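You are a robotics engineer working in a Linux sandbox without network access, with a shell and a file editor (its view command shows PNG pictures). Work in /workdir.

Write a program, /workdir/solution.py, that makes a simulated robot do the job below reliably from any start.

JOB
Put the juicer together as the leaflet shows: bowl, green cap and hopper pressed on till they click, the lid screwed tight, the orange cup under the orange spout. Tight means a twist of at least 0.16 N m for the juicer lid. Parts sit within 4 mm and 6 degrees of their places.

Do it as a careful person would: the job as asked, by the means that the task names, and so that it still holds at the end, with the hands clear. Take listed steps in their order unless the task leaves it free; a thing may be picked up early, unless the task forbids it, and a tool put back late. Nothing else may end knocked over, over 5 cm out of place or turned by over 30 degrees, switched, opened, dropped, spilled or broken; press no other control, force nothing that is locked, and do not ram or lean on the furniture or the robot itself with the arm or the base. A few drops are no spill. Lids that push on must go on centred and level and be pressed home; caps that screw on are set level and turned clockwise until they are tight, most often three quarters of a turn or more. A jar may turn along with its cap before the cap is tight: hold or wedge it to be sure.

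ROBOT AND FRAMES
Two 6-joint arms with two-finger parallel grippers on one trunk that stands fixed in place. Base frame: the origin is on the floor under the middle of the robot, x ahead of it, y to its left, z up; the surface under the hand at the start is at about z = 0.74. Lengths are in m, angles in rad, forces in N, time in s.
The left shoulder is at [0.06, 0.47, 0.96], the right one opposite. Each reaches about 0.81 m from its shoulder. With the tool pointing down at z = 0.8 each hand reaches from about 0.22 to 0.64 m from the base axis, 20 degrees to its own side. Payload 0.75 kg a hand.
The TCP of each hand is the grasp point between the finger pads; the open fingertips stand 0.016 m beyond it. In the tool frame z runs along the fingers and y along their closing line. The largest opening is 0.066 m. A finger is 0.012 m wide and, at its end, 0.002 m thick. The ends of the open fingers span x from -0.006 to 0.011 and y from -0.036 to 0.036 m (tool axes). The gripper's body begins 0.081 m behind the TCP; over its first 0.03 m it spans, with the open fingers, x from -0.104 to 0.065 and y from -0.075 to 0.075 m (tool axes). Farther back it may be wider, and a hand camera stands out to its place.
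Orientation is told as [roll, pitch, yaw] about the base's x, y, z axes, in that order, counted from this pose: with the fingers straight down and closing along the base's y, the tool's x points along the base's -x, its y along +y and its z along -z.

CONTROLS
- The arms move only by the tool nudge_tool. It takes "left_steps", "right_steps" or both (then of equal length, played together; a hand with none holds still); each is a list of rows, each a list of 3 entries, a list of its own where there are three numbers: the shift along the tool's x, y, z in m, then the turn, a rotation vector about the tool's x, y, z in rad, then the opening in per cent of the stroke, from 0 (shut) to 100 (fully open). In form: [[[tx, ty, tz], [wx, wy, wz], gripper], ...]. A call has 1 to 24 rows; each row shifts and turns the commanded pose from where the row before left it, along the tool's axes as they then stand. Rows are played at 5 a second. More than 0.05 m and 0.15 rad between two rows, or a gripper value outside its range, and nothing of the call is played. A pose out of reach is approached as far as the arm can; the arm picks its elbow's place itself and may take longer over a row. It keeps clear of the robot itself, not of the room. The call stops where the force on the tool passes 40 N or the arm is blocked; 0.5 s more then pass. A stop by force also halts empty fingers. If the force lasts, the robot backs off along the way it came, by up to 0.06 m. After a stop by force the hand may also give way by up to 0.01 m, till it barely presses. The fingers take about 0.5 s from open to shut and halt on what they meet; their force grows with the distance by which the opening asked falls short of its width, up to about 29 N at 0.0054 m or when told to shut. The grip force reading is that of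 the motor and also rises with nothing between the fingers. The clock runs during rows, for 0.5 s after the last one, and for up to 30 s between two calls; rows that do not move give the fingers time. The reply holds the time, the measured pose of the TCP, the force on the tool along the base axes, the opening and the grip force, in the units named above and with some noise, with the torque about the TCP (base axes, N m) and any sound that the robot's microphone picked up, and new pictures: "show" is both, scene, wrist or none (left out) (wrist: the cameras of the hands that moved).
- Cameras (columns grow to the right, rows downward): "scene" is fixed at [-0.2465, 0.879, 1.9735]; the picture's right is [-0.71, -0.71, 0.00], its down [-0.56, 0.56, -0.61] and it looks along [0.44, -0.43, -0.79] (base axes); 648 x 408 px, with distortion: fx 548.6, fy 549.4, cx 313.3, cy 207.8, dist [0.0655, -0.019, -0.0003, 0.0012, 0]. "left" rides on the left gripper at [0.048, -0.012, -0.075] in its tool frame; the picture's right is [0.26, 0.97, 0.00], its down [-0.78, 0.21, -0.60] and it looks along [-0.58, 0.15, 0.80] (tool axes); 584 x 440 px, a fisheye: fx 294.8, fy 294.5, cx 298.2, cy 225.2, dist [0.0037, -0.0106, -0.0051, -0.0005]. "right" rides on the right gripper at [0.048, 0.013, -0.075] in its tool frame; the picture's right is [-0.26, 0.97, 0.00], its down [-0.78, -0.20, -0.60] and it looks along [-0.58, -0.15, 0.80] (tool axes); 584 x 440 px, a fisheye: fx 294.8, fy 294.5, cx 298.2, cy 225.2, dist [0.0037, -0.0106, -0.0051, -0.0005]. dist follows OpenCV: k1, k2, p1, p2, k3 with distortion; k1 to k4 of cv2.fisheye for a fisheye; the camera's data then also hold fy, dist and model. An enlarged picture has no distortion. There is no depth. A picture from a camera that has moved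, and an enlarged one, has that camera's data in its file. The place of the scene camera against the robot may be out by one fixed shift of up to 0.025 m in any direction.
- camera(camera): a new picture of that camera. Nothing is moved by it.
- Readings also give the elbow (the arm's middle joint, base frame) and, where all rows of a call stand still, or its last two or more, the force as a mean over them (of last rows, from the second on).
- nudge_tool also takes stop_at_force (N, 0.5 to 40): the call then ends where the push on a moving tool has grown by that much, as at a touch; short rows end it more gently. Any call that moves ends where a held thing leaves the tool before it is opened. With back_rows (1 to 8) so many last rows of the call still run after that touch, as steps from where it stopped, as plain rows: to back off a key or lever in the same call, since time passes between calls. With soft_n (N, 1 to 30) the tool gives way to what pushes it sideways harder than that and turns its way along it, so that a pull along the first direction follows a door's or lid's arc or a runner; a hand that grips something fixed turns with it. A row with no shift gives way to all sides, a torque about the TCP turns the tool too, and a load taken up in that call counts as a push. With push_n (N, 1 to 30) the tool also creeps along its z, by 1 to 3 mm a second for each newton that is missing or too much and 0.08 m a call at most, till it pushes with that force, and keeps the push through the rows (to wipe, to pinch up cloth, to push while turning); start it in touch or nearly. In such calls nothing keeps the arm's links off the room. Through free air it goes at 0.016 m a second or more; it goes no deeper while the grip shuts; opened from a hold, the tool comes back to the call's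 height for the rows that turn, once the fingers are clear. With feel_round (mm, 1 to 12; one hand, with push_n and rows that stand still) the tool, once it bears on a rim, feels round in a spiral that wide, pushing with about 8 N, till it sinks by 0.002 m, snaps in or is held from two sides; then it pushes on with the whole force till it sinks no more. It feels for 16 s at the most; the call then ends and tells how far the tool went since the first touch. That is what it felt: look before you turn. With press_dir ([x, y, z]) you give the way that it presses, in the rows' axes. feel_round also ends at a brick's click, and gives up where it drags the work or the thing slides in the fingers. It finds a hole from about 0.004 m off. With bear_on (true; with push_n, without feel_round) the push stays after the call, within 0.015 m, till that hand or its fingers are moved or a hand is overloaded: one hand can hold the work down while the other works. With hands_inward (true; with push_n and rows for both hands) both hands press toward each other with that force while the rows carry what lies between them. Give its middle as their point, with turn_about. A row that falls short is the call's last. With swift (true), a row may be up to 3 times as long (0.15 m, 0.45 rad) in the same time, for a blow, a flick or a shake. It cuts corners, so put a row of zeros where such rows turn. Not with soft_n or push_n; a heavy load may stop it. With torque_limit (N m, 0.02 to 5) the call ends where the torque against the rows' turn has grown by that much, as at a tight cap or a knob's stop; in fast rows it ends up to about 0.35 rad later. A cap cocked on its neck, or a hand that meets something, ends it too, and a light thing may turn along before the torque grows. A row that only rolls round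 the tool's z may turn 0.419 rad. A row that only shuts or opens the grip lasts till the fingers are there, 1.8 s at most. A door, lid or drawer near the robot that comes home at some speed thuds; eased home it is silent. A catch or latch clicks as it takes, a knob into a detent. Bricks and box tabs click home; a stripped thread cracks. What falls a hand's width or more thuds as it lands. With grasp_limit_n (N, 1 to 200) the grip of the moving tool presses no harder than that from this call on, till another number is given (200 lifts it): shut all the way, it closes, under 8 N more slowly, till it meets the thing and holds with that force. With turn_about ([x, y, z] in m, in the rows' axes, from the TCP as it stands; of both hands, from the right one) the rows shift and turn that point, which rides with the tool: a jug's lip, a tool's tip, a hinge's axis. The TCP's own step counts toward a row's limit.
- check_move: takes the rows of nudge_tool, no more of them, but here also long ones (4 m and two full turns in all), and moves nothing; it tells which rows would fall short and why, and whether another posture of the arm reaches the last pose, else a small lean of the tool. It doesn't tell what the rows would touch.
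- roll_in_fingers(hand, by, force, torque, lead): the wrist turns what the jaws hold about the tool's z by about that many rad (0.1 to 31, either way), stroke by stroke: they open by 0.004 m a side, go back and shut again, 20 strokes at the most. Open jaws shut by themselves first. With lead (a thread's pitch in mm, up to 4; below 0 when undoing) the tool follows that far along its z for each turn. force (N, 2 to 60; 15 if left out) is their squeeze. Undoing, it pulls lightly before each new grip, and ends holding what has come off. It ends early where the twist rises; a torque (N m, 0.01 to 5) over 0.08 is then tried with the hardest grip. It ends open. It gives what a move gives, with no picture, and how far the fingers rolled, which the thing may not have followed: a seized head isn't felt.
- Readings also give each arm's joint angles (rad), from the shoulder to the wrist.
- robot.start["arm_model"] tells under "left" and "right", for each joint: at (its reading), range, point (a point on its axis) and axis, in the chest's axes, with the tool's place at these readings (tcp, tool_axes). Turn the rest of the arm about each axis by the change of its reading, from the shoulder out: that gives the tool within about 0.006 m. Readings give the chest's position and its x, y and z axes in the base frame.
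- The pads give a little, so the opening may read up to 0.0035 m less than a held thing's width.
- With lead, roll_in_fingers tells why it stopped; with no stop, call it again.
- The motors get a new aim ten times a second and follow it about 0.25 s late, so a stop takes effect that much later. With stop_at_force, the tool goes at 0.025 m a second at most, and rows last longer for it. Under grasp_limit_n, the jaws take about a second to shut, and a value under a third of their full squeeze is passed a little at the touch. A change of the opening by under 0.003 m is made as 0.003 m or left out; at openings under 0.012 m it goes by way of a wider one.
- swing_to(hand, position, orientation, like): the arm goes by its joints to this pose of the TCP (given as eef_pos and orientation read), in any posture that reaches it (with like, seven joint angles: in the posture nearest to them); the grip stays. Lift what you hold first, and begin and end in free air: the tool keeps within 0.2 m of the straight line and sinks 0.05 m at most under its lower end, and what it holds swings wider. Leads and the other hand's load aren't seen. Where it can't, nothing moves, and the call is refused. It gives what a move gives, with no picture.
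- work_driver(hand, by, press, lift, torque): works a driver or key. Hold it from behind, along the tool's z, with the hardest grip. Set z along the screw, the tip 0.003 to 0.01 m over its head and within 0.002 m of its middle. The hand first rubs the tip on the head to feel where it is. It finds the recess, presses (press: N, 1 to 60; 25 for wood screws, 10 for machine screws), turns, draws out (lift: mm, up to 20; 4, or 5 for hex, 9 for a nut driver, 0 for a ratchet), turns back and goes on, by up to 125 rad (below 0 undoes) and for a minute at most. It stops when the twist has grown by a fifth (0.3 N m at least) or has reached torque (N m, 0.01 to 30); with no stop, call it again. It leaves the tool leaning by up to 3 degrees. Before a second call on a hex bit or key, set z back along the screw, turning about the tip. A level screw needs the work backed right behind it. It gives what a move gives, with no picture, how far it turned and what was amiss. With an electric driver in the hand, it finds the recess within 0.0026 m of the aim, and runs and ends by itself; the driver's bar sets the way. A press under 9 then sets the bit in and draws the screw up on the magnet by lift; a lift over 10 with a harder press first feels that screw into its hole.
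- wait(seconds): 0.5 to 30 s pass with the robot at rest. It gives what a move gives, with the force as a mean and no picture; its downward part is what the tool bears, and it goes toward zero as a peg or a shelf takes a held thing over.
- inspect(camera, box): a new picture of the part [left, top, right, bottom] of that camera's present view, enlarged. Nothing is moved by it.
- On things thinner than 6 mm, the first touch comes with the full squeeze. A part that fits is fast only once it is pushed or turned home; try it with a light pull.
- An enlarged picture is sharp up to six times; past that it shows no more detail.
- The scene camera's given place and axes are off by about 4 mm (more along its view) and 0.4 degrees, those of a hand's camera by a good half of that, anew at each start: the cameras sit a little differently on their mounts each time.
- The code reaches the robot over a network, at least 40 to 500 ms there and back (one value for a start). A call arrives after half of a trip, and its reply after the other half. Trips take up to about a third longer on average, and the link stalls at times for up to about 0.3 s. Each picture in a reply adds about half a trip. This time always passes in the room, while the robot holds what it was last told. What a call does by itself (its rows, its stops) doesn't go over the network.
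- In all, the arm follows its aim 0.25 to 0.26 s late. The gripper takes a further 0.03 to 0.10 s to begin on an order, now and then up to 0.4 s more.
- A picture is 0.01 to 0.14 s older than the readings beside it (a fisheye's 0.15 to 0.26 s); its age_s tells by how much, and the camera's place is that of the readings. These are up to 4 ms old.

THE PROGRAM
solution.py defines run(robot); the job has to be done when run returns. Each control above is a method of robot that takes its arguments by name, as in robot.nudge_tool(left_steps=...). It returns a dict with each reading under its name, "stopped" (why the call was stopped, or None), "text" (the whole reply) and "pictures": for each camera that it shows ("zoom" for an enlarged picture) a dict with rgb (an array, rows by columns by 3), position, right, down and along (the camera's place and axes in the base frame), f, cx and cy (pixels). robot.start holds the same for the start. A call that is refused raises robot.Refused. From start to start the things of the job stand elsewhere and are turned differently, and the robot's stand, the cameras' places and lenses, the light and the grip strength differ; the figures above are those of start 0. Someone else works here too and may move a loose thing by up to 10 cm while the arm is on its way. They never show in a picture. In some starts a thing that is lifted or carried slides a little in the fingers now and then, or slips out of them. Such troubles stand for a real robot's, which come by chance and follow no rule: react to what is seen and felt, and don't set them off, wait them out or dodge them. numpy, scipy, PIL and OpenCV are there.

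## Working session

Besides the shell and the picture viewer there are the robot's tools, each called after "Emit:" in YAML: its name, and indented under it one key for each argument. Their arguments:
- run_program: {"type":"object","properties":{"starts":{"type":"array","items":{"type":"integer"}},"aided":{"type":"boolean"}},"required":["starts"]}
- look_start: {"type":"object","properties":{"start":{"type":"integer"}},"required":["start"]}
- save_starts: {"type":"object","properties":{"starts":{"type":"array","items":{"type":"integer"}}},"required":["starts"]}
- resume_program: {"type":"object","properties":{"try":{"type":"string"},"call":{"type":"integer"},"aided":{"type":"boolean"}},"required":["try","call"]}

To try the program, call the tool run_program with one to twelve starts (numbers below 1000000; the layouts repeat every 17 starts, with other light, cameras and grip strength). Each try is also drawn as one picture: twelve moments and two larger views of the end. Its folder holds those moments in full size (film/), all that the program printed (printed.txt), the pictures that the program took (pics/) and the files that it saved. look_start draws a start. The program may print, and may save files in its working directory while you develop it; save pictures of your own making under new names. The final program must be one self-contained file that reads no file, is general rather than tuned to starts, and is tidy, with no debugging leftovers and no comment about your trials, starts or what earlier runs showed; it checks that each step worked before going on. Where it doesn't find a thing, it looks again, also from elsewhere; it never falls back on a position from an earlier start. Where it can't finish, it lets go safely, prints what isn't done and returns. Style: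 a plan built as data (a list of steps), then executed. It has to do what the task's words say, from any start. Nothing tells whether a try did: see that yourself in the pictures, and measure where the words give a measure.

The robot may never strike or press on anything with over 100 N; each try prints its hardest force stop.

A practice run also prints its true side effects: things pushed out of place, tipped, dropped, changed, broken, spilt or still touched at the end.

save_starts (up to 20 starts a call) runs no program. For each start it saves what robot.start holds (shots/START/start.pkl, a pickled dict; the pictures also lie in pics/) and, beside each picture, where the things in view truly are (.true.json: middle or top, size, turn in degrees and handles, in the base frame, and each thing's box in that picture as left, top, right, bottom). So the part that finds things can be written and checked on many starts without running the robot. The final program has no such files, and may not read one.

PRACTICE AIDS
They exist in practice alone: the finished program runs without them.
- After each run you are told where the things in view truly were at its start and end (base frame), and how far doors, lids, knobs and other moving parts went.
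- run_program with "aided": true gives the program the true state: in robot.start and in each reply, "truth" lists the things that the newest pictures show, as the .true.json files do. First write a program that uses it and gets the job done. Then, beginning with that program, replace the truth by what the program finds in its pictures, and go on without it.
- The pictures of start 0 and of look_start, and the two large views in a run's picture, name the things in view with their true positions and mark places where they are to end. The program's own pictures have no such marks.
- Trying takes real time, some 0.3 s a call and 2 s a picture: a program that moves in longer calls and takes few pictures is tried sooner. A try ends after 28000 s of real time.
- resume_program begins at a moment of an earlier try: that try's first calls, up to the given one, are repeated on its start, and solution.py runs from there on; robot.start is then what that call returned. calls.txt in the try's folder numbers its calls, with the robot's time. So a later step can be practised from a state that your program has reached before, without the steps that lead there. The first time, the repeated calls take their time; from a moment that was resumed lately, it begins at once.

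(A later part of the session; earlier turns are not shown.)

```bash
cd /workdir/dev; cat job.py
```

```text
from plan import *


# -------------------------------------------------------------------- the job

Step = namedtuple("Step", "part seat entry fastening")


def step_of(part, x, z, entry, fastening=None):
    return Step(part, frame((x * MM, 0, z * MM)), entry * MM, fastening)


# The leaflet's steps: each part's seat on the base, and how far over the seat it is free of the rest (mm).
PLAN = [
    step_of("juice cup", 118.1, 12, 7),
    step_of("pulp cup", -118.1, 12, 7),
    step_of("bowl", 0, 95.2, 30, "click"),
    step_of("cap", 92, 123, 9, "click"),
    step_of("wiper", 0, 100.3, 55),
    step_of("strainer", 0, 100.3, 25),
    step_of("auger", 0, 104, 22),
    step_of("lid", 0, 145.2, 10, "screw"),
    step_of("hopper", 0, 238.2, 12, "click"),
    step_of("pusher", 0, 208.2, 45),
]

# How far over its seat a part may rest before it is fastened (m).
RESTS = {None: 0.004, "click": 0.005, "screw": 0.007}
TWIST = 0.3
WRIST_END = 2.8


# Taking up and setting down.

def holds(arm):
    """Finds how the load lies in the fingers, and tells whether it is still there; a thin wall can only be seen."""
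    width = arm.manner.width * MM
    if abs(arm.width - width) > 0.0045:
        return False
    return arm.check_hold() or width > 0.005


def need_hold(arm):
    if not holds(arm):
        raise Trouble("the %s is not in the fingers" % arm.load)


def approach(arm, tool):
    """Goes the last stretch slowly, and backs off if something is in the way."""
    start = arm.pose
    for force in (12, 16, 20, 24):
        try:
            return arm.line(tool, stop_at_force=force)
        except Trouble:
            if arm.reply[arm.hand + "_wrist_force"][2] > 9:
                break
    arm.line(start)
    raise Trouble("something is in the way of the fingers")


def pick(bench, move, name):
    """Takes up a part, unless it turns out to stand so far off that the move has to be planned anew."""
    arm, grip, planned = move.arm, move.grip, bench.poses[name]

    def poses():
        return pick_poses(name, bench.poses[name], move.grasp)
    bench.park(bench.other(arm))
    arm.opening = grip.opening * MM
    bench.travel(arm, arm.solve(poses()[2]))
    if not arm.calibrated:
        arm.calibrate()
    bench.sight(arm, name, 0.011, 0.06)
    bench.review(planned[:3, 3], name)
    if np.abs(bench.poses[name] - planned)[:3, 3].max() > 0.02:
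        return
    arm.settle(poses()[1], 0.002)
    bench.sight(arm, name)
    arm.settle(poses()[1], 0.001)
    approach(arm, poses()[0])
    arm.grip(0, grasp_limit_n=grip.force)
    arm.load, arm.hold, arm.manner = name, inv(arm.pose) @ bench.poses.pop(name), grip
    bench.last_seen.pop(name, None)
    arm.line(raised(arm.pose, 0.04), 0.01)
    need_hold(arm)


def lower(arm, tool, **options):
    """Lets the load down as far as it goes, toward the hand's pose tool."""
    height = arm.pose[2, 3] - tool[2, 3]
    while True:
        stopped = arm.push(6, int(np.clip(5 + height / 0.0025, 5, 24)), **options)
        before, height = height, arm.pose[2, 3] - tool[2, 3]
        if stopped or height < 0.003 or before - height < (0.03 if options else 0.004):
            return


def let_go(arm):
    """Opens the fingers and draws them back."""
    arm.grip(arm.manner.opening * MM)
    arm.load = None
    arm.line(place_poses(arm.pose, 0)[2], 0.012)


def set_down(bench, arm, target):
    name = arm.load
    bench.travel(arm, arm.solve(raised(target @ inv(arm.hold), 0.04)))
    need_hold(arm)
    bench.review(target[:3, 3])
    arm.settle(raised(target @ inv(arm.hold), 0.018), 0.003)
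    lower(arm, raised(target @ inv(arm.hold), -0.01))
    bench.poses[name] = frame((arm.pose @ arm.hold - target)[:3, 3] * (1, 1, 0)) @ target
    let_go(arm)
    if slope_of(target) > FALLEN:
        bench.drop(name, target)


# Putting on.

def over(bench, seat, height):
    """The left hand's pose that has its load so high over a seat."""
    return raised(bench.poses["base"] @ seat @ inv(bench.left.hold), height)


def misfit(bench, seat, pose):
    """How far a pose is from a seat: sideways and upward (m), and by its tilt (rad)."""
    error = inv(bench.poses["base"] @ seat) @ pose
    return np.linalg.norm(error[:2, 3]), error[2, 3], slope_of(error)


def rests_in(bench, step, seat, pose):
    return np.less(misfit(bench, seat, pose), (0.005, RESTS[step.fastening], 0.09)).all()


def offer(bench, step, seat):
    """Brings the load to just over its seat."""
    arm, clear = bench.left, max(bench.top() + 0.025 - seat[2, 3], step.entry + 0.04)
    bench.travel(arm, bench.vantage(arm, over(bench, seat, clear)))
    need_hold(arm)
    bench.sight(arm, "base", 0.006, 0.04)
    arm.settle(over(bench, seat, clear), 0.003)
    arm.line(over(bench, seat, step.entry + 0.028))
    need_hold(arm)
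    if bench.sees_juicer(arm, arm.pose):
        bench.sight(arm, "base")
    arm.descend(over(bench, seat, step.entry + 0.003))


def insert(bench, step, seat):
    """Lets the load into its seat; if it catches, aims anew where it is seen to be off, or else feels for the way in."""
    arm, options = bench.left, {}
    for _ in range(5):
        lower(arm, over(bench, seat, 0), **options)
        need_hold(arm)
        if rests_in(bench, step, seat, arm.pose @ arm.hold):
            return
        aside, height, _ = misfit(bench, seat, arm.pose @ arm.hold)
        options = dict(feel_round=4) if aside < 0.002 and not options else {}
        if not options:
            arm.line(over(bench, seat, height + 0.02), 0.01)
            need_hold(arm)
            arm.descend(over(bench, seat, height + 0.003))
    raise Trouble("the %s doesn't go into its seat" % step.part)


def regrip(arm):
    """Turns the open hand back and takes the lid again, centred and gently so as not to pry the bowl loose."""
    held = arm.hold
    arm.grip(STROKE)
    lid = arm.pose @ held
    arm.play(arm.straight(arm.pose, lid @ turn(2.75) @ inv(held), 0.02)
             + arm.straight(lid @ turn(2.75) @ inv(held), lid @ turn(5.5) @ inv(held), 0.02), 0.03)
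    arm.hold = inv(arm.pose) @ lid
    arm.check_hold()
    arm.settle(frame((arm.pose @ arm.hold)[:3, 3] - (arm.pose @ held)[:3, 3]) @ arm.pose)
    arm.grip(0, grasp_limit_n=5)
    arm.grip(0, grasp_limit_n=200)
    arm.hold = held


def screw(arm):
    """Turns the lid clockwise, pressing lightly, until the twist stops it twice running; backs out if it is cocked."""
    axis = apply(arm.hold, (0, 0, arm.manner.height * MM - PAD[2])).tolist()
    turned, stops = 0, 0
    while stops < 2 and turned < 16:
        before, angle = arm.angles[5], 0.04 if stops else 0.1
        rows = min(int((WRIST_END + 0.1 - before) / angle), 8 if stops else 16)
        if rows < 3:
            regrip(arm)
            continue
        stopped = arm.nudge([arm.row(turn(angle))] * rows, push_n=6, torque_limit=TWIST, turn_about=axis)
        arm.take_up_strain()
        turned += arm.angles[5] - before
        stops = stops + 1 if stopped and "torque" in stopped else 0
    if turned < 1.5:
        arm.nudge([arm.row(turn(-0.1))] * (int(turned / 0.1) + 2), push_n=2, turn_about=axis)
    if not 1.5 <= turned < 16:
        raise Trouble("the lid's thread did not take")


def bear_down(arm, forces, travel):
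    """Presses harder and harder until there is a click or the hand has gone down by more than travel."""
    snaps, height = arm.link.snaps, arm.pose[2, 3]
    for force in forces:
        if arm.link.snaps == snaps and height - arm.pose[2, 3] < travel:
            arm.push(force, 7 if force == forces[0] else 4)


def install(bench, step, target):
    """Puts the load in its seat, screws it on or presses it home as far as the grip allows, and lets go."""
    arm = bench.left
    if step.fastening == "screw":
        target = target @ turn(arm.solve(target @ inv(arm.hold))[5] + WRIST_END - 0.1)
    seat = inv(bench.poses["base"]) @ target
    offer(bench, step, seat)
    snaps = bench.link.snaps
    insert(bench, step, seat)
    if step.fastening == "screw":
        screw(arm)
    elif step.fastening == "click" and not arm.manner.offset:
        arm.grip(0, grasp_limit_n=200)
        bear_down(arm, (8, 12, 16, 20, 24), 0.005)
    if step.fastening == "click" and bench.link.snaps > snaps:
        bench.clicked.add(step.part)
    bench.fitted[step.part] = seat
    let_go(arm)
    if step.fastening != "screw" and step.part not in bench.clicked:
        examine(bench, step)


def look_in_seat(bench, step, seat):
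    """Where a part is seen, in its seat or caught over it; None if it isn't."""
    arm = bench.left
    view, eye = bench.sight(arm, "base", 0.002, 0.02), inv(arm.camera)
    others = placed([thing for thing in bench.things() if thing[0] is not SHAPES[step.part]], eye)
    best = None
    for height, tilt in [(0, 0.02)] + [(height, 0.06) for height in np.arange(0, step.entry + 0.005, 0.012)]:
        prior = eye @ raised(bench.poses["base"] @ seat, height)
        found = fit(view, [(SHAPES[step.part], np.eye(4))], prior, doubt(prior, tilt / 15, tilt), arm.blockers() + others)
        if best is None or found.score > best.score + 0.05:
            best = found
        if best.score > 0.6:
            break
    return arm.camera @ best.pose if best.score >= FAIR else None


def examine(bench, step):
    """Looks whether a part that has been let go sits in its place; if not, it counts as loose again."""
    pose = look_in_seat(bench, step, bench.fitted[step.part])
    if pose is None or not rests_in(bench, step, bench.fitted[step.part], pose):
        del bench.fitted[step.part]
        if pose is None:
            raise bench.drop(step.part, bench.poses["base"] @ step.seat)
        bench.poses[step.part] = pose
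        raise Trouble("the %s sits badly" % step.part)


# Pressing home.

def unlatched(bench):
    """How many of the parts that have been put on still have to click, or have to click again."""
    return len(set(bench.fitted) & set(PRESSES)) - bench.link.snaps + bench.link.pops


def press(bench, name):
    """Presses a part home with the fingertips; tells whether it clicked."""
    arm, snaps = bench.left, bench.link.snaps
    spot, relative = plan_press(bench, name)

    def poses():
        base = bench.poses["base"]
        return press_poses(base @ relative, apply(base @ bench.fitted[name], SKINS[name])[:, 2].max())
    arm.opening = spot[3] * MM
    bench.travel(arm, arm.solve(poses()[2]))
    bench.sight(arm, "base", 0.002, 0.02)
    arm.settle(poses()[1], 0.001)
    arm.line(poses()[0])
    bear_down(arm, (8, 15, 21, 26, 30, 30), 0.016)
    if bench.link.snaps > snaps:
        bench.clicked.add(name)
    else:
        bench.pressed_in_vain.append(spot)
    arm.line(poses()[0])
    arm.line(poses()[2])
    return bench.link.snaps > snaps


def latch(bench, step):
    """Presses home what was heard to come loose, most likely the bowl, and then the step's own part."""
    if len(bench.clicked) > bench.link.snaps - bench.link.pops:
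        if not any(press(bench, name) for name in ("bowl", "bowl", "bowl", "hopper", "cap") if name in bench.clicked):
            raise Trouble("the part that came loose did not click again")
    elif not press(bench, step.part):
        examine(bench, step)
        raise Trouble("the %s did not click" % step.part)


# Working through the plan.

def recover(bench, step):
    """Sorts out what the hands still hold after a trouble."""
    for arm in bench.arms:
        if arm.load:
            arm.grip(0)
        if arm.load and (step.part in bench.fitted or not holds(arm)):
            last = arm.pose @ arm.hold
            let_go(arm)
            if step.part not in bench.fitted:
                bench.drop(step.part, last)
                pose = look_in_seat(bench, step, step.seat) if misfit(bench, step.seat, last)[0] < 0.03 else None
                if pose is not None:
                    bench.poses[step.part] = pose
                    bench.confirm(step.part)


def advance(bench, step):
    """Takes the next action that a step needs; tells whether the step is done."""
    holder = next((arm for arm in bench.arms if arm.load), None)
    if bench.missing:
        bench.survey()
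    elif not bench.anchored:
        bench.anchor()
    elif step.part not in bench.fitted:
        move, direct = plan_route(bench, step, holder)
        if not holder:
            pick(bench, move, step.part)
        elif direct:
            install(bench, step, move.target)
        else:
            set_down(bench, holder, move.target)
    elif unlatched(bench) > 0:
        latch(bench, step)
    else:
        return True
    return False


def carry_out(bench, step):
    """Works at a step until it is done, through a few troubles."""
    troubles, sorted_out = 0, 0
    for _ in range(40):
        try:
            if sorted_out < troubles:
                recover(bench, step)
                sorted_out = troubles
            if advance(bench, step):
                return
        except Trouble as trouble:
            print("%s: %s" % (step.part, trouble))
            troubles += 1
            if troubles == 10:
                break
    raise Trouble("too many troubles")


def withdraw(bench, arm):
    """Puts down what the hand still holds, and takes it out of the way."""
    if arm.load:
        move = plan_move(bench, arm, arm.load, None, sum(free_spots(bench, arm.load, arm), []))
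        try:
            if move.cost < np.inf:
                set_down(bench, arm, move.target)
        finally:
            if arm.load:
                lower(arm, raised(arm.pose, TABLE_Z - (arm.pose @ arm.hold)[2, 3]))
                let_go(arm)
    bench.park(arm)


def run(robot):
    bench, todo = Bench(robot), list(PLAN)
    try:
        while todo:
            carry_out(bench, todo[0])
            todo.pop(0)
        print("The juicer is put together.")
    except Trouble as trouble:
        print("Not done (%s): %s" % (trouble, ", ".join(step.part for step in todo)))
    for arm in bench.arms:
        try:
            withdraw(bench, arm)
        except Trouble as trouble:
            print("The %s hand stays where it is: %s" % (arm.hand, trouble))
```

```bash
cd /workdir/dev; cat plan.py; cat bench.py
```

```text
from bench import *


# --------------------------------------------------------------------- grasps

Grip = namedtuple("Grip", "offset height lean width opening force")
Move = namedtuple("Move", "cost arm grip grasp target")
NO_MOVE = Move(np.inf, None, None, None, None)
TILTS = np.radians([0, 12, -12, 24, -24, 36, -36])
STEEP_TILTS = np.radians([0, 12, -12, 24, -24, 36, -36, 48, -48])
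SIDE_TILTS = np.radians([side * tilt for tilt in range(24, 181, 12) for side in (1, -1)])
TIP = np.array([0.0037, 0, 0.0155])
DETOUR = 1.5
FALLEN = 0.45

# Where the TCP goes on each part (mm from its axis and over its foot), how its wall leans there (rad),
# how thick it is, how far the fingers open for it (mm), and how hard they may squeeze (N).
GRIPS = {
    "juice cup": Grip(0, 71, 0, 57, 66, 200),
    "pulp cup": Grip(0, 71, 0, 57, 66, 200),
    "bowl": Grip(56.5, 52, 0, 3, 22, 200),
    "cap": Grip(0, 21, 0, 22, 40, 9),
    "wiper": Grip(47.2, 75.5, 0, 5.8, 22, 200),
    "strainer": Grip(45, 90, 0, 8.5, 24, 200),
    "auger": Grip(0, 91, 0, 20, 36, 200),
    "lid": Grip(0, 86, 0, 46, 66, 200),
    "hopper": Grip(42.9, 33, 0.709, 2.3, 16, 200),
    "pusher": Grip(0, 84, 0, 25, 42, 200),
}

# Grips lower down, for parts that have fallen over.
SPARE_GRIPS = {
    "juice cup": Grip(0, 44, 0, 54, 66, 200),
    "pulp cup": Grip(0, 44, 0, 54, 66, 200),
    "wiper": Grip(49, 13, 0, 9.3, 26, 200),
    "strainer": Grip(0, 26, 0, 55, 66, 200),
    "auger": Grip(0, 52, 0, 55, 66, 200),
    "lid": Grip(60.7, 15, 0, 3.5, 18, 200),
    "hopper": Grip(0, 17, 0, 54, 66, 200),
    "pusher": Grip(0, 40, 0, 35, 52, 200),
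}

# Where the fingertips may press a part home (x, y, z on it) and their opening (mm).
PRESSES = {
    "bowl": [(0, 0, 6, 30), (-69, 0, 32.2, 0), (0, 69, 43.2, 0), (69, 0, 26.5, 0)],
    "cap": [(0, 0, 22, 8)],
    "hopper": [(0, 0, 15, 42)],
}


def cost_of(move):
    return move.cost


def grasp_of(grip, side, tilt):
    """A tool pose in the part's frame; the pads' middle stays at the same place for every tilt."""
    T = frame(np.array([0, side * grip.offset, grip.height]) * MM, (-side * grip.lean, 0, 0)) @ DOWN
    return T @ frame(PAD * UP, (0, tilt, 0)) @ frame(-PAD)


def withdrawn(tool, height):
    """The tool, drawn back along its fingers until their tips are at that height."""
    return backed(tool, (height - apply(tool, (0, 0, 0.016))[2]) / max(-tool[2, 2], 0.5))


def pick_poses(name, source, grasp):
    """The grasp, the near and far places to look from, and the lift."""
    top, tool = apply(source, SKINS[name])[:, 2].max(), source @ grasp
    near = withdrawn(tool, top + 0.014)
    return [tool, near, raised(near, max(0.03, TABLE_Z + 0.1 - top)), raised(tool, 0.04)]


def place_poses(tool, entry):
    """The seat, the place to look from, and the retreat."""
    return [tool, raised(tool, entry + 0.03), withdrawn(tool, apply(tool, (0, 0, 0.016))[2] + 0.04)]


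def best_way(arm, ways, things, opening, touched, limit):
    """The cheapest of the ways (lists of tool poses) that the arm can go freely for less than limit: its cost and number."""
    body, strains = hand_skin(opening), []
    for way in ways:
        strain = 2 * (1 + way[0][2, 2]) if way[0][2, 2] < -0.15 else np.inf
        reached = strain < limit and arm.linkage.strain(arm.solve(way[0])) < limit
        strains.append(strain + max(arm.linkage.strain(arm.solve(T)) for T in way) if reached else np.inf)
    best = (np.inf, 0)
    for k in np.argsort(strains):
        cost = strains[k]
        for T in ways[k]:
            if cost < limit:
                room = arm.clearance(arm.solve(T), things, body)
                cost = max(cost, strains[k] + 2 * max(1 - room / 0.018, 0) ** 2) if room > 0.002 else np.inf
        if cost < limit and gap(apply(ways[k][0], body), touched) > 0.001:
            best, limit = (cost, k), cost
    return best


def plan_place(bench, arm, name, grip, grasp, targets, entry, limit):
    """The best way to put a part, held in that grasp, at one of the poses targets; a round one is turned at will."""
    targets = [target @ turn(a) for target in targets for a in (TURNS if name in ROUND else [0])]
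    ways = [place_poses(T @ grasp, entry) for T in targets]
    cost, k = best_way(arm, ways, bench.obstacles(name), grip.opening * MM, [], limit)
    return Move(cost, arm, grip, grasp, targets[k])


def choices(name, source, target, upright):
    """The grips and tilts that may take a part from one pose to another, each after its cost; the cheapest first."""
    slopes = np.array([slope_of(source), slope_of(target)])
    if slopes[0] < FALLEN:
        grips, tilts = [GRIPS[name]], TILTS[:1] if upright else TILTS
    else:
        grips, tilts = [table[name] for table in (GRIPS, SPARE_GRIPS) if name in table], SIDE_TILTS
    return sorted((1.5 * ((abs(tilt) - slopes) ** 2).sum() + k, grip, tilt) for k, grip in enumerate(grips) for tilt in tilts)


def plan_move(bench, arm, name, source, targets, entry=0.02, upright=False, limit=np.inf):
    """The best way for one arm to take a part to one of the poses targets, from the pose source or else from its hold."""
    if not targets or (source is None and upright and arm.hold[2, 2] > -0.99):
        return NO_MOVE
    if source is None:
        return plan_place(bench, arm, name, arm.manner, inv(arm.hold), targets, entry, limit)
    things, best = bench.obstacles(name), NO_MOVE
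    for cost, grip, tilt in choices(name, source, targets[0], upright):
        for side in (1, -1) if grip.offset else (1,):
            for turns in [TURNS] if name in ROUND else TURNS[:, None]:
                if cost < limit:
                    grasps = [turn(a) @ grasp_of(grip, side, tilt) for a in turns]
                    take, k = best_way(arm, [pick_poses(name, source, grasp) for grasp in grasps], things,
                                       grip.opening * MM, [(SHAPES[name], source)], limit - cost)
                    if take < np.inf:
                        move = plan_place(bench, arm, name, grip, grasps[k], targets, entry, limit - cost - take)
                        best = min(best, move._replace(cost=cost + take + move.cost), key=cost_of)
                        limit = min(limit, best.cost)
    return best


def free_spots(bench, name, arm):
    """A few empty places among the parts that the arm and the left arm reach with ease, each as a list of poses."""
    grid = table_grid((0.26, -0.2), (0.62, 0.8), 0.02)
    grid = grid[(grid[:, :2] @ bench.area[:, :2].T + bench.area[:, 2]).max(1) < 0]
    others = np.vstack([bench.points(other, pose) for other, pose in bench.poses.items() if other != name])
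    room = np.minimum(cKDTree(others[:, :2]).query(grid[:, :2])[0], grid[:, 0] - PLATFORM_X)
    room -= np.linalg.norm(SKINS[name][:, :2], axis=1).max()
    reach = np.array([np.linalg.norm(grid[:, :2] - a.linkage.shoulder[:2], axis=1) for a in (arm, bench.left)])
    cost = 3 * np.maximum(1 - room / 0.07, 0) ** 2 + (np.maximum(np.abs(reach - 0.41) - 0.09, 0) ** 2).sum(0) / 0.06 ** 2
    spots = []
    for k in np.argsort(cost):
        if len(spots) < 4 and room[k] > 0.02 and all(np.linalg.norm(grid[k] - spot) > 0.05 for spot in spots):
            spots.append(grid[k])
    return [[frame(spot, (0, 0, a)) for a in (TURNS[:1] if name in ROUND else TURNS)] for spot in spots]


def sides_at(name, spot, tilt):
    return [spot @ turn(a) @ on_side(name, np.radians(tilt)) for a in TURNS[::3]]


def plan_delivery(bench, step, source, arms):
    """A move to the seat, or else one to a place on the table from which the seat is easier to reach."""
    def to_seat(source, limit):
        return plan_move(bench, bench.left, step.part, source, [bench.poses["base"] @ step.seat], step.entry,
                         step.fastening == "screw", limit)
    best, direct = to_seat(source, np.inf) if bench.left in arms else NO_MOVE, True
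    for arm in arms:
        for spot in free_spots(bench, step.part, arm):
            first = plan_move(bench, arm, step.part, source, spot, limit=best.cost - DETOUR)
            if first.cost < np.inf:
                cost = first.cost + DETOUR + to_seat(first.target, best.cost - DETOUR - first.cost).cost
                if cost < best.cost:
                    best, direct = first._replace(cost=cost), False
    return best, direct


def plan_righting(bench, name, source, arms):
    """A move that stands a fallen part up, or else lays it down, or leans it till it will tip, so that that gets easier."""
    spots = {arm: sum(free_spots(bench, name, arm), []) for arm in arms}
    best = min((plan_move(bench, arm, name, source, spots[arm]) for arm in arms), key=cost_of)
    for tilt in (LYING[name], 100):
        for arm, spot in [(arm, spot) for arm in arms for spot in spots[arm]]:
            sides = sides_at(name, spot, tilt)
            if best.cost == np.inf and plan_move(bench, arm, name, source, sides).cost < np.inf:
                costs = [plan_move(bench, arm, name, side, [spot], limit=12).cost for side in sides_at(name, spot, LYING[name])]
                best = plan_move(bench, arm, name, source, [side for side, cost in zip(sides, costs) if cost <= min(costs) + 1])
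    return best


def plan_route(bench, step, holder):
    """The next move for a step's part, and whether it ends at the seat."""
    name = step.part
    source, arms = (None, [holder]) if holder else (bench.poses[name], [bench.right, bench.left])
    askew = slope_of(holder.hold @ DOWN) > 0.9 or holder.manner != GRIPS[name] if holder else slope_of(source) > FALLEN
    move, direct = (NO_MOVE, False) if askew else plan_delivery(bench, step, source, arms)
    if move.cost == np.inf and name in LYING:
        move, direct = plan_righting(bench, name, source, arms), False
    if move.cost == np.inf:
        if not holder:
            bench.lose(name)
        raise Trouble("no arm can bring the %s to its place" % name)
    return move, direct


def press_poses(tool, top):
    """Just over the touch, a little farther off, and clear of a part whose top is at that height."""
    near = raised(tool, 0.008)
    return [near, backed(near, 0.008), withdrawn(near, max(top + 0.015, tool[2, 3] + 0.015))]


def plan_press(bench, name):
    """The spot at which the fingertips best press on a fitted part, and the tool's pose there on the base."""
    base, pose = bench.poses["base"], bench.poses["base"] @ bench.fitted[name]
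    others = placed([(SHAPES[part], seat) for part, seat in bench.fitted.items() if part != name], base)
    top = apply(pose, SKINS[name])[:, 2].max()
    best = (np.inf, None, None)
    for spot in PRESSES[name]:
        x, y, z, opening = np.multiply(spot, MM)
        for tilt in STEEP_TILTS:
            cost = 4 * tilt ** 2 + 100 * np.hypot(x, y) + 3 * bench.pressed_in_vain.count(spot)
            if cost < best[0]:
                touch = DOWN @ frame(w=(0, tilt, 0)) @ frame(-TIP + (0.004 * np.sign(tilt), 0, 0))
                tools = [pose @ frame((x, y, z), (0, 0, a)) @ touch for a in TURNS]
                more, k = best_way(bench.left, [press_poses(tool, top) for tool in tools],
                                   others + bench.obstacles("base"), opening, [(SHAPES[name], pose)], best[0] - cost)
                best = min(best, (cost + more, spot, inv(base) @ tools[k]), key=lambda item: item[0])
    if best[0] == np.inf:
        raise Trouble("the %s can't be pressed" % name)
    return best[1:]
from arm import *


# ---------------------------------------------------------------------- bench

PLATFORM_X = 0.2
ROOM = [([box("wood", (0, 1200), (-1200, 1500), (700, 740)),
          box("black", (-300, PLATFORM_X / MM), (-620, 620), (740, 835)),
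          Lathe("black", [(0, 835), (65, 835), (65, 2000), (0, 2000)], (-255, 0))]
         + [Lathe("black", [(0, 835), (95, 835), (95, 900), (55, 900), (55, 1000), (0, 1000)], (60, y))
            for y in (-470, 470)], np.eye(4))]
TURNS = np.radians(np.arange(0, 360, 15))
Find = namedtuple("Find", "merit score share pose fit")

# Ways to fold an arm away: its swing toward the other arm (rad), and the TCP's reach and height.
PARKS = [(2.15, 0.33, 0.97), (1.55, 0.24, 1.1), (-1.55, 0.24, 1.1), (-1.0, 0.5, 1.08)]

# Places at which a hand looks for what the scene camera doesn't show.
LOOKOUTS = [(0.42, 0.25), (0.42, -0.1), (0.42, 0.65), (0.42, -0.35), (0.3, 0.02)]


def stands(pose):
    """Whether a thing stands upright on the table itself."""
    return abs(pose[2, 3] - TABLE_Z) < 0.0003 and pose[2, 2] > 0.99999


def table_doubt(name, pose, shift, yaw):
    """The doubt about a thing that has slid and turned; one that doesn't stand on the table may also lean or be propped up."""
    if stands(pose):
        return doubt(frame(pose[:3, 3]), (shift, shift, 0), (0, 0, 0 if name in ROUND else yaw))
    return doubt(frame(apply(pose, middle_of(name))), (shift, shift, 0.7 * shift), (yaw, yaw, 1.5 * yaw))


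def explain(eye, pose, found, *doubts):
    """Where a fit puts a thing, its share of the surprise told from the eye's under the first doubt that allows for it."""
    surprise = difference(eye.camera @ found.pose, pose)
    for own in doubts:
        pull = np.linalg.solve(own + eye.unsure, surprise)
        if pull @ surprise < 25:
            break
    return moved(pose, own @ pull)


class Bench:
    """Where everything is, as far as the cameras have told."""

    def __init__(self, robot):
        self.link = Link(robot)
        self.left, self.right = self.arms = Arm(self.link, "left"), Arm(self.link, "right")
        self.scene = Scene(self.link, self.arms)
        self.poses = {}
        self.fitted, self.clicked, self.pressed_in_vain = {"base": np.eye(4)}, set(), []
        self.missing, self.fallen, self.glimpsed, self.last_seen = list(SHAPES), set(), [], {}
        self.anchored, self.area = False, None

    # What stands where.

    def group(self, name):
        """A part, or the base with all that is fitted to it, in its own frame."""
        return [(SHAPES[part], seat) for part, seat in (self.fitted if name == "base" else {name: np.eye(4)}).items()]

    def points(self, name, pose):
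        parts = self.fitted if name == "base" else {name: np.eye(4)}
        return np.vstack([apply(pose @ seat, SKINS[part]) for part, seat in parts.items()])

    def things(self, *but):
        return [thing for name, pose in self.poses.items() if name not in but for thing in placed(self.group(name), pose)]

    def obstacles(self, *but):
        return self.things(*but) + ROOM

    def top(self):
        """The height of the juicer so far."""
        return self.points("base", np.eye(4))[:, 2].max()

    def lose(self, name):
        if name not in self.missing:
            self.missing.append(name)
            self.last_seen.setdefault(name, self.poses[name][:3, 3])
        return Trouble("the %s is not where it was" % name)

    def drop(self, name, pose):
        """Notes that a part has fallen from that pose."""
        self.poses[name] = frame((*pose[:2, 3], TABLE_Z))
        self.fallen.add(name)
        return self.lose(name)

    def confirm(self, name):
        self.missing.remove(name)
        self.fallen.discard(name)

    # Moving about.

    def other(self, arm):
        return self.right if arm is self.left else self.left

    def travel(self, arm, goal):
        other = self.other(arm)
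        arm.travel(goal, self.obstacles() + other.solids(other.angles), TABLE_Z + self.top() + 0.02)

    def hover(self, arm, x, y, height):
        """Brings the hand, pointing down, to where its camera looks down on that place."""
        way = np.array([x, y]) - arm.linkage.shoulder[:2]
        reach = np.clip(np.linalg.norm(way) - 0.05, 0.22, 0.5)
        tool = frame((*(arm.linkage.shoulder[:2] + unit(way) * reach), 0.9), (0, 0, np.arctan2(way[1], way[0]))) @ DOWN
        self.park(self.other(arm))
        self.travel(arm, arm.above(arm.solve(tool), height)[-1])

    def park(self, arm, otherwise=False):
        """Folds an arm away, its load upright, where it hides least from the scene camera, or else least of the same."""
        table, shoulder = table_grid((0.22, -0.42), (0.68, 0.8), 0.03), arm.linkage.shoulder
        stance = turn(-arm.angles[0]) @ frame(-arm.pose[:3, 3]) @ arm.pose if arm.load else DOWN
        parks = [arm.linkage.angles(frame((*shoulder[:2], height), (0, 0, -swing * np.sign(shoulder[1])))
                                    @ frame((reach, 0, 0)) @ stance)
                 for swing, reach, height in ([(1.0, 0.38, 1.1), (-1.0, 0.38, 1.1)] if arm.load else PARKS)]
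        hidden = np.array([1 - clearness(self.scene.camera[:3, 3], table, arm.solids(q)) for q in parks])
        cost = hidden.mean(1) + 0.02 * np.arange(len(parks))
        goal = parks[np.argmin(cost + otherwise * hidden @ hidden[cost.argmin()])]
        if np.abs(goal - arm.angles).max() > 0.15:
            self.travel(arm, goal)

    # Looking.

    def match(self, eye, name, pose, own, view=None):
        """Fits a thing, expected at pose with the doubt own, to a picture from the eye."""
        back = inv(eye.camera)
        if view is None:
            points = self.points(name, pose)[::5]
            spread = 0.008 + 2 * np.sqrt(carried(own + eye.unsure, inv(pose))[:2, :2].trace() / 2)
            view = eye.look(np.vstack([points + (x, y, 0) for x in (-spread, spread) for y in (-spread, spread)]))
        blockers = eye.blockers() + placed(self.things(name, *self.missing), back)
        return fit(view, self.group(name), back @ pose, carried(eye.unsure + own, back), blockers), view

    def sight(self, arm, name, shift=0.001, yaw=0.01):
        """Finds a thing with the hand's camera, and from it the hand's true pose; gives the picture."""
        pose = self.poses[name]
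        own = table_doubt(name, pose, shift, yaw)
        found, view = self.match(arm, name, pose, own)
        if found.score < (FAIR if name == "base" else GOOD):
            raise self.lose(name)
        self.poses[name] = explain(arm, pose, found, own * (0.0005 / shift) ** 2, own)
        arm.correct(self.poses[name], found)
        return view

    def sees_juicer(self, arm, tool):
        return arm.share_seen(tool, self.points("base", self.poses["base"])[::7]) > 0.2

    def vantage(self, arm, tool):
        """The joint readings for the tool's pose, moved aside as far as it takes to see the juicer past the load."""
        body, things = arm.body(arm.width), self.obstacles()
        for shift in [frame()] + [turn(a) @ frame((r, 0, 0)) @ turn(-a) for r in (0.04, 0.08, 0.12) for a in TURNS[::2]]:
            q = arm.solve(shift @ tool)
            if self.sees_juicer(arm, shift @ tool) and arm.linkage.strain(q) < np.inf and arm.clearance(q, things, body) > 0.01:
                return q
        return arm.solve(tool)

    def share_shown(self, eye, view, name, pose):
        """How much of a thing at that pose a picture would show."""
        points = apply(inv(eye.camera), self.points(name, pose)[::3])
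        hiders = eye.blockers() + placed(self.things(name, *self.missing), inv(eye.camera))
        return np.mean(view.shows(view.project(points)) * clearness(np.zeros(3), points, hiders))

    def review(self, place, *but):
        """Checks with the scene camera that nothing near a place has been moved meanwhile."""
        near = {name: self.points(name, pose) for name, pose in self.poses.items() if name not in but}
        near = {name: points for name, points in near.items() if np.linalg.norm((points - place)[:, :2], axis=1).min() < 0.18}
        view = self.scene.look(np.vstack([place, *near.values()]))
        for name in near:
            pose = self.poses[name]
            if name != "leaflet" and self.share_shown(self.scene, view, name, pose) > 0.6:
                found, _ = self.match(self.scene, name, pose, table_doubt(name, pose, 0.003, 0.02), view)
                if found.score < FAIR:
                    raise self.lose(name)

    def stances(self, name, fallen):
        """The ways in which a thing may stand on the table, or else lie about after a fall."""
        if fallen:
            tilts = [LYING[name], TOPPLED[name]] if name in ROUND else []
            sides = [turn(a) @ on_side(name, np.radians(tilt)) for tilt in tilts for a in (TURNS[::2] if tilt < 180 else [0])]
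            return sides + [raised(stance, 0.006) for stance in self.stances(name, False)]
        if name == "base" and self.anchored:
            return [turn(yaw_of(self.poses[name]) + a) for a in TURNS[:7] - TURNS[3]]
        return [np.eye(4)] if name in ROUND else [turn(a) for a in (TURNS[15:22] if name == "leaflet" else TURNS)]

    def overlaps(self, name, pose):
        """Whether a thing at that pose would be in one that is known to be there."""
        return gap(self.points(name, pose)[::3], self.things(*self.missing)) < (-0.004 if stands(pose) else -0.015)

    def nearness(self, name, pose):
        """How likely it is that a lost thing has got as far as that pose."""
        away = np.linalg.norm((pose[:3, 3] - self.last_seen.get(name, pose[:3, 3]))[:2])
        return 0.4 + 0.6 * np.exp(-(away / 0.3) ** 4)

    def seek(self, eye, view, maps, name, fallen):
        """Tries the places that suit a thing's colours by its shape in a close view; gives the best find, if any."""
        group, middle = self.group(name), middle_of(name)
        tried, best = [], Find(0, 0, 0, None, None)
        places = likely_places(view, eye.camera, maps, group, self.stances(name, fallen))
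        for hope, pose in sorted(((colour * self.nearness(name, pose), pose) for colour, pose in places), key=lambda p: -p[0]):
            if hope < max(0.2, best.merit / 0.85) or len(tried) == (30 if fallen and eye is not self.scene else 6):
                break
            near = [other for other in tried if np.linalg.norm(apply(pose - other, middle)) < 0.025]
            if any(np.linalg.norm(rotvec(inv(other) @ pose)) < 0.45 for other in near) or self.overlaps(name, pose):
                continue
            if self.share_shown(eye, view, name, pose) > 0.25:
                tried.append(pose)
                own = table_doubt(name, pose, 0.007, 0.13)
                found, _ = self.match(eye, name, pose, own)
                colour = colour_scores(view, eye.camera, maps, placed(group, eye.camera @ found.pose), np.zeros((1, 3)))[0]
                share = self.share_shown(eye, view, name, eye.camera @ found.pose)
                merit = colour * found.score * min(share + 0.3, 1) * self.nearness(name, pose)
                if found.score > 0.4 and colour > 0.2 and merit > best.merit:
                    best = Find(merit, found.score, share, explain(eye, pose, found, own), found)
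        return best

    def note(self, eye, name, found):
        """Takes a find for true if it is good enough; else a hand has to look at it. Tells which."""
        self.poses[name] = found.pose
        if eye is self.scene:
            sure = found.score > CLEAR and stands(found.pose) and name not in self.fallen
        else:
            sure = found.score > GOOD and np.linalg.norm(found.fit.pose[:3, 3]) < 0.36
        if (sure and found.share > 0.6) or (eye is self.scene and name in ("base", "leaflet")):
            self.confirm(name)
            if eye is not self.scene or (name == "base" and not self.anchored):
                eye.correct(found.pose, found.fit)
            return True
        self.glimpsed.append(name)
        if not stands(found.pose):
            self.fallen.add(name)
        return False

    def scan(self, eye):
        """Looks over the table for what is missing; doubtful finds wait till the clear ones have taken their places."""
        view = eye.look(np.vstack([table_grid(*WORK_AREA, 0.1) + UP * z for z in (0, 0.15)]))
        maps, doubtful = paint_maps(view, eye.camera), {}
        arms = [thing for arm in self.arms
                for thing in (placed(arm.cargo(), arm.pose) if arm is eye else arm.solids(arm.angles))]
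        erase(view, eye.camera, maps, arms + [(ROOM[0][0][1:], np.eye(4))] + self.things(*self.missing))
        for name in [name for name in SHAPES if name in self.missing]:
            found = self.seek(eye, view, maps, name, False)
            if name in self.fallen or (found.score < 0.65 and name in LYING and self.area is not None):
                found = max(found, self.seek(eye, view, maps, name, True), key=lambda find: find.merit + 0.03 * (find is found))
            if found.score < CLEAR and name != "base":
                doubtful[name] = found
            elif found.merit and self.note(eye, name, found):
                erase(view, eye.camera, maps, placed(self.group(name), found.pose))
        for name, found in sorted(doubtful.items(), key=lambda item: -item[1].merit):
            if found.merit and not self.overlaps(name, found.pose):
                self.note(eye, name, found)

    def look_out(self, x, y, height):
        """Scans from over a place with the nearer hand, once a known thing has told where that hand truly is."""
        arm = self.left if y > 0.03 else self.right
        arm.opening = arm.opening if arm.load else STROKE
        self.hover(arm, x, y, height)
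        seen = {name: arm.share_seen(arm.pose, self.points(name, pose)[::3]) / np.linalg.norm((pose - arm.pose)[:3, 3])
                for name, pose in self.poses.items() if name not in self.missing + ["leaflet", "cap"]}
        if max(seen.values(), default=0) > 1:
            with suppress(Trouble):
                self.sight(arm, max(seen, key=seen.get), 0.004, 0.02)
        self.scan(arm)

    def look_closer(self):
        """Has a hand look at what was only glimpsed, and from lower down if that leaves it in doubt."""
        for height in (0.98, 0.92):
            names, self.glimpsed = dict.fromkeys(self.glimpsed), []
            for name in names:
                if name in self.missing and name != "leaflet":
                    self.look_out(*apply(self.poses[name], middle_of(name))[:2], height)

    def survey(self):
        """Finds all that is missing: with the scene camera, past the arms either way, and with the hands' cameras."""
        def wanted():
            return [name for name in self.missing if name != "leaflet"]
        lost = [name for name in self.missing if name in self.poses]
        for otherwise in (False, True):
            if self.missing:
                self.park(self.left, otherwise)
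                self.park(self.right, otherwise)
                self.scan(self.scene)
            if "base" not in self.missing and not self.anchored:
                self.anchor()
                self.scan(self.scene)
            self.glimpsed += [name for name in lost if otherwise != (name in self.fallen)]
            self.look_closer()
        for x, y in LOOKOUTS:
            if wanted():
                self.look_out(x, y, 1.08)
                self.look_closer()
        self.missing = wanted()
        if self.missing:
            raise Trouble("not found: " + ", ".join(self.missing))
        if self.area is None:
            self.area = ConvexHull([pose[:2, 3] for name, pose in self.poses.items() if name != "leaflet"]).equations

    def anchor(self):
        """Ties the scene camera to the left hand's view of the base, and settles which end of the base is which."""
        arm, before = self.left, self.poses["base"]
        arm.opening = 0.05
        self.hover(arm, *before[:2, 3], 1.02)
        arm.calibrate()
        own = table_doubt("base", before, 0.025, 0.04)
        rough, view = self.match(arm, "base", before, own)
        fits = {a: fit(view, self.group("base"), rough.pose @ turn(a), doubt(rough.pose, 0.004, 0.03), arm.blockers())
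                for a in (0, np.pi)}
        a = max(fits, key=lambda a: fits[a].score)
        if fits[a].score < FAIR:
            raise self.lose("base")
        before = before @ turn(a)
        after = explain(arm, before, fits[a], own)
        arm.correct(after, fits[a])
        self.poses["base"] = before
        self.review(before[:3, 3])
        error = frame(after[:3, 3] - before[:3, 3])
        self.scene.camera = error @ self.scene.camera
        self.poses = {name: error @ pose for name, pose in self.poses.items()}
        self.anchored = True
```

```bash
cd /workdir/dev; cat arm.py
```

```text
from kin import *


# ----------------------------------------------------------------------- arms

STROKE = 0.066
PAD = np.array([0.002, 0, 0.011])
FINEST = 0.00025
FINGERS = {side: finger(side) for side in (-1, 1)}
FINGER_SKINS = {side: np.vstack([skin(solids, 0.009), solids[0].corners]) for side, solids in FINGERS.items()}
HAND = [box("black", (-20, 20), (-77, 77), (-101, -75)), box("black", (-105, -20), (-25, 25), (-140, -92)),
        box("black", (20, 70), (-32, 32), (-100, -72))]
HAND_SKIN = np.vstack([np.vstack([solid.surface(0.016), solid.corners]) for solid in HAND])
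WRIST = [Lathe("black", [(0, -240), (55, -240), (55, -100), (0, -100)])]
LIMB = [Lathe("black", [(0, -45), (60, -45), (60, 350), (0, 350)])]

# How far each joint's command has to lead before the joint follows (rad), and the arm's stiffness (N/m).
FRICTION = np.array([0.002, 0.015, 0.007, 0.0022, 0.0035, 0.0026])
STIFFNESS = 2200


class Trouble(Exception):
    """A step did not go as it should."""


class Link:
    """The robot's calls; it keeps count of the catches that were heard to take and to let go."""

    def __init__(self, robot):
        self.robot, self.start = robot, robot.start
        self.snaps = self.pops = 0

    def call(self, control, **arguments):
        try:
            reply = getattr(self.robot, control)(**arguments)
        except self.robot.Refused as refusal:
            raise Trouble("%s was refused: %s" % (control, refusal))
        heard = str(reply.get("heard"))
        self.snaps += heard.count("snap")
        self.pops += heard.count("pop")
        return reply


def hand_skin(opening):
    return np.vstack([HAND_SKIN] + [points + (0, side * opening / 2, 0) for side, points in FINGER_SKINS.items()])


def between(a, b, step, swing):
    """Poses along the straight way from a (left out) to b."""
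    w = rotvec(inv(a) @ b)
    n = max(1, int(np.ceil(max(np.linalg.norm(b[:3, 3] - a[:3, 3]) / step, np.linalg.norm(w) / swing))))
    return [frame((b[:3, 3] - a[:3, 3]) * s) @ a @ frame(w=w * s) for s in np.arange(1, n + 1) / n]


def raised(T, height):
    return frame(UP * height) @ T


def backed(T, distance):
    return T @ frame((0, 0, -distance))


def enlarge(link, camera, points, least):
    """An enlarged picture of the points, which are given in the camera's frame."""
    lens = link.start["pictures"][camera]
    size = np.array(lens["rgb"].shape[1::-1])
    angle = np.arctan2(np.hypot(points[:, 0], points[:, 1]), points[:, 2])
    if lens["model"] == "fisheye":
        radius, low, high = angle, size / 2 - 215, size / 2 + 215
    else:
        slope = np.tan(np.minimum(angle, 0.9))
        radius, low, high = slope * (1 + lens["dist"][0] * slope ** 2), np.zeros(2), size
    pixels = unit(points[:, :2]) * radius[:, None] * lens["f"] + (lens["cx"], lens["cy"])
    middle, half = (pixels.max(0) + pixels.min(0)) / 2, np.maximum(np.ptp(pixels, axis=0), least) / 2
    corners = np.r_[np.clip(middle - half, low, high - least), np.clip(middle + half, low + least, high)]
    picture = link.call("inspect", camera=camera, box=corners.astype(int).tolist())["pictures"]["zoom"]
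    return View(picture, min(1, np.linalg.norm(points.mean(0)) / picture["f"] / FINEST))


class Scene:
    """The fixed camera."""

    def __init__(self, link, arms):
        self.link, self.arms = link, arms
        self.camera = camera_pose(link.start["pictures"]["scene"])
        self.slack = 0.015

    @property
    def unsure(self):
        return doubt(self.camera, (0.001, 0.001, self.slack), 0.002)

    def correct(self, pose, found):
        self.camera, self.slack = pose @ inv(found.pose), 0.003

    def look(self, points):
        return enlarge(self.link, "scene", apply(inv(self.camera), points), 70)

    def blockers(self):
        """The arms and their loads, in the camera's frame."""
        return placed([thing for arm in self.arms for thing in arm.solids(arm.angles)], inv(self.camera))


class Arm:
    """One arm: where its tool truly is, what its camera sees, and moves that allow for its soft joints."""

    def __init__(self, link, hand):
        self.link, self.hand, self.reply = link, hand, link.start
        self.linkage = Linkage(link.start, hand)
        self.mount = inv(read_pose(link.start, hand)) @ camera_pose(link.start["pictures"][hand])
        self.calibrated = False
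        self.opening = STROKE
        self.lead, self.heading = np.zeros(6), np.zeros(6)
        self.shift, self.skew = np.zeros(3), np.eye(3)
        self.fixed_at, self.residue = self.angles, doubt(frame((0, 0, 0.07)), 0.005, 0.055)
        self.load, self.hold, self.manner = None, None, None

    # Where the tool is.

    @property
    def angles(self):
        mirror = -1 if self.hand == "left" else 1
        read = np.delete(self.reply[self.hand + "_joint angles"], 2) * [mirror, 1, 1, mirror, 1, mirror]
        exact = self.linkage.angles(read_pose(self.reply, self.hand))
        return exact if np.abs(exact - read).max() < 0.02 else read

    @property
    def pose(self):
        return self.true(read_pose(self.reply, self.hand))

    @property
    def camera(self):
        return self.pose @ self.mount

    @property
    def width(self):
        return self.reply[self.hand + "_gripper_width"]

    @property
    def unsure(self):
        """The doubt about the tool's pose: what the last picture left open, and more for the way since then."""
        way = min(np.linalg.norm(self.angles - self.fixed_at), 1.3)
        return carried(self.residue, self.camera) + doubt(backed(self.pose, 0.03), 0.0015 + 0.003 * way, 0.006 + 0.018 * way)

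    def waist(self, read):
        x, y, _ = backed(read, self.linkage.hand)[:3, 3] - self.linkage.shoulder
        return turn(np.arctan2(y, x))[:3, :3]

    def true(self, read):
        """The tool's pose for a pose that is read; the error of the readings swings round with the waist."""
        R = self.waist(read)
        T = frame(R @ self.shift) @ read
        T[:3, :3] = R @ self.skew @ R.T @ T[:3, :3]
        return T

    def solve(self, T):
        """The joint readings at which the tool truly has the pose T."""
        read = T
        for _ in range(3):
            R = self.waist(read)
            read = frame(-R @ self.shift) @ T
            read[:3, :3] = R @ self.skew.T @ R.T @ T[:3, :3]
        return self.linkage.angles(read)

    def correct(self, pose, found):
        """Learns the error of the readings from the fit found for a thing that has that pose."""
        T, read = pose @ inv(self.mount @ found.pose), read_pose(self.reply, self.hand)
        R = self.waist(read)
        self.shift, self.skew = R.T @ (T[:3, 3] - read[:3, 3]), R.T @ T[:3, :3] @ read[:3, :3].T @ R
        self.fixed_at, self.residue = self.angles, 0.6 * found.cov

    # What its camera sees.

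    def look(self, points):
        return enlarge(self.link, self.hand, apply(inv(self.camera), points), 100)

    def fingers(self):
        return [(solids, frame((0, side * self.width / 2, 0))) for side, solids in FINGERS.items()]

    def cargo(self):
        """The fingers and their load, in the tool's frame."""
        return self.fingers() + ([(SHAPES[self.load], self.hold)] if self.load else [])

    def blockers(self):
        return placed(self.cargo(), inv(self.mount))

    def share_seen(self, tool, points):
        """How many of the points the camera would see past the fingers and their load, were the tool there."""
        points = apply(inv(tool @ self.mount), points)
        return np.mean((unit(points)[:, 2] > 0.72) * clearness(np.zeros(3), points, self.blockers()))

    def calibrate(self):
        """Finds the camera's true place on the hand from where it sees the empty fingertips."""
        tips = [(solids[:1], pose) for solids, pose in self.fingers()]
        view = self.look(apply(self.pose, [(x, side * (self.width / 2 + 0.014), z) for side in (-1, 1)
                                           for x, z in ((0.016, 0.02), (-0.012, -0.008))]))
        found = fit(view, tips, inv(self.mount), doubt(np.eye(4), 0.0025, 0.002))
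        if found.score > 0.4:
            self.mount, self.calibrated = inv(found.pose), True

    def check_hold(self):
        """Finds how the load lies in the fingers, where it may have slid or swung; tells whether it was seen there."""
        eye, best = inv(self.mount), None
        holds = [frame(PAD, (0, 0.35 * k, 0)) @ frame(-PAD) @ self.hold for k in (0, 0, 1, -1, 2, -2, 3, -3, 4, -4)]
        for count, hold in enumerate(holds):
            if count < 2:
                points = np.vstack([apply(T, SKINS[self.load]) for T in (holds if count else [hold])])
                view = self.look(apply(self.pose, np.vstack([points + (x, x, 0) for x in (-0.008, 0.008)])))
            shift, tilt = ((0.005, 0.002, 0.005), (0.1, 0.15, 0.1)) if count else (0.002, 0.05)
            found = fit(view, [(SHAPES[self.load], np.eye(4))], eye @ hold, doubt(eye @ frame(PAD), shift, tilt),
                        placed(self.fingers(), eye))
            if best is None or found.score > best.score + 0.06:
                best = found
            if best.score > 0.68 - 0.05 * count:
                break
        if best.score >= FAIR:
            self.hold = self.mount @ best.pose
        return best.score >= FAIR

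    # How it moves.

    def body(self, opening):
        """Points on the hand and on its load, in the tool's frame."""
        return np.vstack([hand_skin(opening)] + ([apply(self.hold, SKINS[self.load])] if self.load else []))

    def solids(self, q):
        """The whole arm at the joint readings q, as things."""
        upper, fore, tool = self.linkage.links(q)
        return [(LIMB, upper), (LIMB, fore), (WRIST + HAND, tool)] + placed(self.cargo(), self.true(tool))

    def clearance(self, q, things, body):
        """The least distance from the arm at q, with the points body on its tool, to the things."""
        _, fore, tool = self.linkage.links(q)
        spine = np.vstack([np.linspace(fore[:3, 3], fore[:3, 3] + self.linkage.fore * fore[:3, 2], 7),
                           apply(tool, (0, 0, -0.15))])
        return min(gap(apply(self.true(tool), body), things), gap(spine, things, 0.09) - 0.05)

    def row(self, step=np.eye(4)):
        return [step[:3, 3].tolist(), rotvec(step).tolist(), round(100 * self.opening / STROKE, 1)]

    def nudge(self, rows, **options):
        """Plays the rows; tells why they were stopped, if they were."""
        self.reply = self.link.call("nudge_tool", **{self.hand + "_steps": rows}, **options)
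        return self.reply["stopped"]

    def run(self, rows, **options):
        """Plays any number of rows that have to be played to their end."""
        for chunk in np.array_split(np.arange(len(rows)), -(-len(rows) // 24)):
            if self.nudge([rows[k] for k in chunk], **options):
                self.lead, self.heading = np.zeros(6), np.zeros(6)
                raise Trouble("the %s arm was %s" % (self.hand, self.reply["stopped"].split(";")[0]))

    def play(self, path, step, **options):
        """Runs through a list of joint readings, each command leading by the joint's friction."""
        start = at = self.angles
        aim, heading = start + self.lead, self.heading
        last, rows = self.linkage.pose(aim), []
        for q in path:
            moves = np.abs(q - at) > 0.0009
            heading = np.where(moves, np.sign(q - at), heading)
            aim, at = np.where(moves, q + heading * FRICTION, aim), np.where(moves, q, at)
            for T in between(last, self.linkage.pose(aim), step, 0.145):
                rows.append(self.row(inv(last) @ T))
                last = T
        rows.append(self.row())
        self.run(rows, **options)
        now = self.angles
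        went = (np.abs(now - start) > 0.002) & (np.abs(aim - now) > 0.3 * FRICTION) | (np.abs(at - start) > 0.1)
        self.lead = np.where(went, heading * FRICTION, np.clip(aim - now, -2 * FRICTION, 2 * FRICTION))
        self.heading = heading

    def straight(self, a, b, step):
        return [self.solve(T) for T in between(a, b, step, 0.1)]

    def line(self, T, step=0.02, **options):
        self.play(self.straight(self.pose, T, step), 1.5 * step, **options)

    def settle(self, T, within=0.0007):
        """Moves the tool to T and corrects what friction leaves over."""
        for _ in range(4):
            self.line(T)
            if np.linalg.norm((self.pose[:3, 3] - T[:3, 3]) * (1, 1, 0.3)) < within:
                break

    def descend(self, T):
        """Comes down to T in short steps, in which the joints keep their heading and so steer truly."""
        start = self.angles
        for _ in range(int((self.pose[2, 3] - T[2, 3]) / 0.004) + 3):
            height = self.pose[2, 3] - T[2, 3]
            if height < 0.0015:
                break
            self.run([self.row(inv(self.pose) @ between(self.pose, raised(T, max(height - 0.004, 0)), 0.02, 0.1)[0])])
        self.heading = np.sign(self.angles - start)
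        self.lead = self.heading * FRICTION

    def sweep(self, a, b):
        """Joint readings at even steps along the straight joint move from a (left out) to b."""
        poses = [self.linkage.pose(q) for q in np.linspace(a, b, 7)]
        steps = [inv(P) @ Q for P, Q in zip(poses, poses[1:])]
        n = int(6 * max(max(np.linalg.norm(S[:3, 3]) / 0.04, np.linalg.norm(rotvec(S)) / 0.13) for S in steps)) + 1
        return list(np.linspace(a, b, n + 1)[1:])

    def above(self, q, height):
        """Joint readings on the way up from q until the tool is at that height, drawn in as far as reach demands."""
        T, path = self.linkage.pose(q), [q]
        inward = -0.01 * np.array([np.cos(q[0]), np.sin(q[0]), 0])
        while T[2, 3] < height - 0.003:
            T = raised(T, min(height - T[2, 3], 0.035))
            for _ in range(8):
                higher = self.linkage.angles(T)
                if self.linkage.strain(np.r_[higher[:5], 0]) < np.inf and np.abs(higher - path[-1]).max() < 1:
                    break
                T = frame(inward) @ T
            else:
                break
            path.append(higher)
        return path

    def travel(self, goal, things, floor):
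        """Goes to the joint readings goal: up, across with hand and load over the height floor, and down."""
        here, body = self.angles, self.body(max(self.opening, self.width))
        ends = [self.linkage.pose(q) for q in (here, goal)]
        wanted = 0.8 * min(self.clearance(q, things, body) for q in (here, goal)) - 0.001
        hang = max(T[2, 3] - apply(T, body)[:, 2].min() for T in ends)
        heights = [0] * int(np.linalg.norm(ends[0][:2, 3] - ends[1][:2, 3]) < 0.05)
        ways = []
        for height in heights + list(floor + hang + np.arange(0, 0.3, 0.04)):
            up, down = self.above(here, height), self.above(goal, height)
            path = up[1:] + self.sweep(up[-1], down[-1]) + down[-2::-1]
            ways.append((min(self.clearance(q, things, body) for q in path), path))
            if ways[-1][0] >= wanted:
                break
        room, path = max(ways, key=lambda way: way[0])
        if room < min(wanted, 0.006):
            raise Trouble("there is no free way for the %s arm" % self.hand)
        self.play(path, 0.049)

    def push(self, force, rows, **options):
        """Creeps straight down until the tool presses with that force."""
        stopped = self.nudge([self.row()] * rows, push_n=force, press_dir=(-self.pose[2, :3]).tolist(), **options)
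        self.take_up_strain()
        return stopped

    def take_up_strain(self):
        """Notes that the command lies beyond the tool by as much as the tool presses down."""
        depth = max(self.reply[self.hand + "_wrist_force"][2] - 3, 0) / STIFFNESS
        self.lead = self.heading * FRICTION + self.solve(raised(self.pose, -depth)) - self.solve(self.pose)

    def grip(self, opening, **options):
        self.opening = opening
        self.nudge([self.row()] * 2, **options)
```

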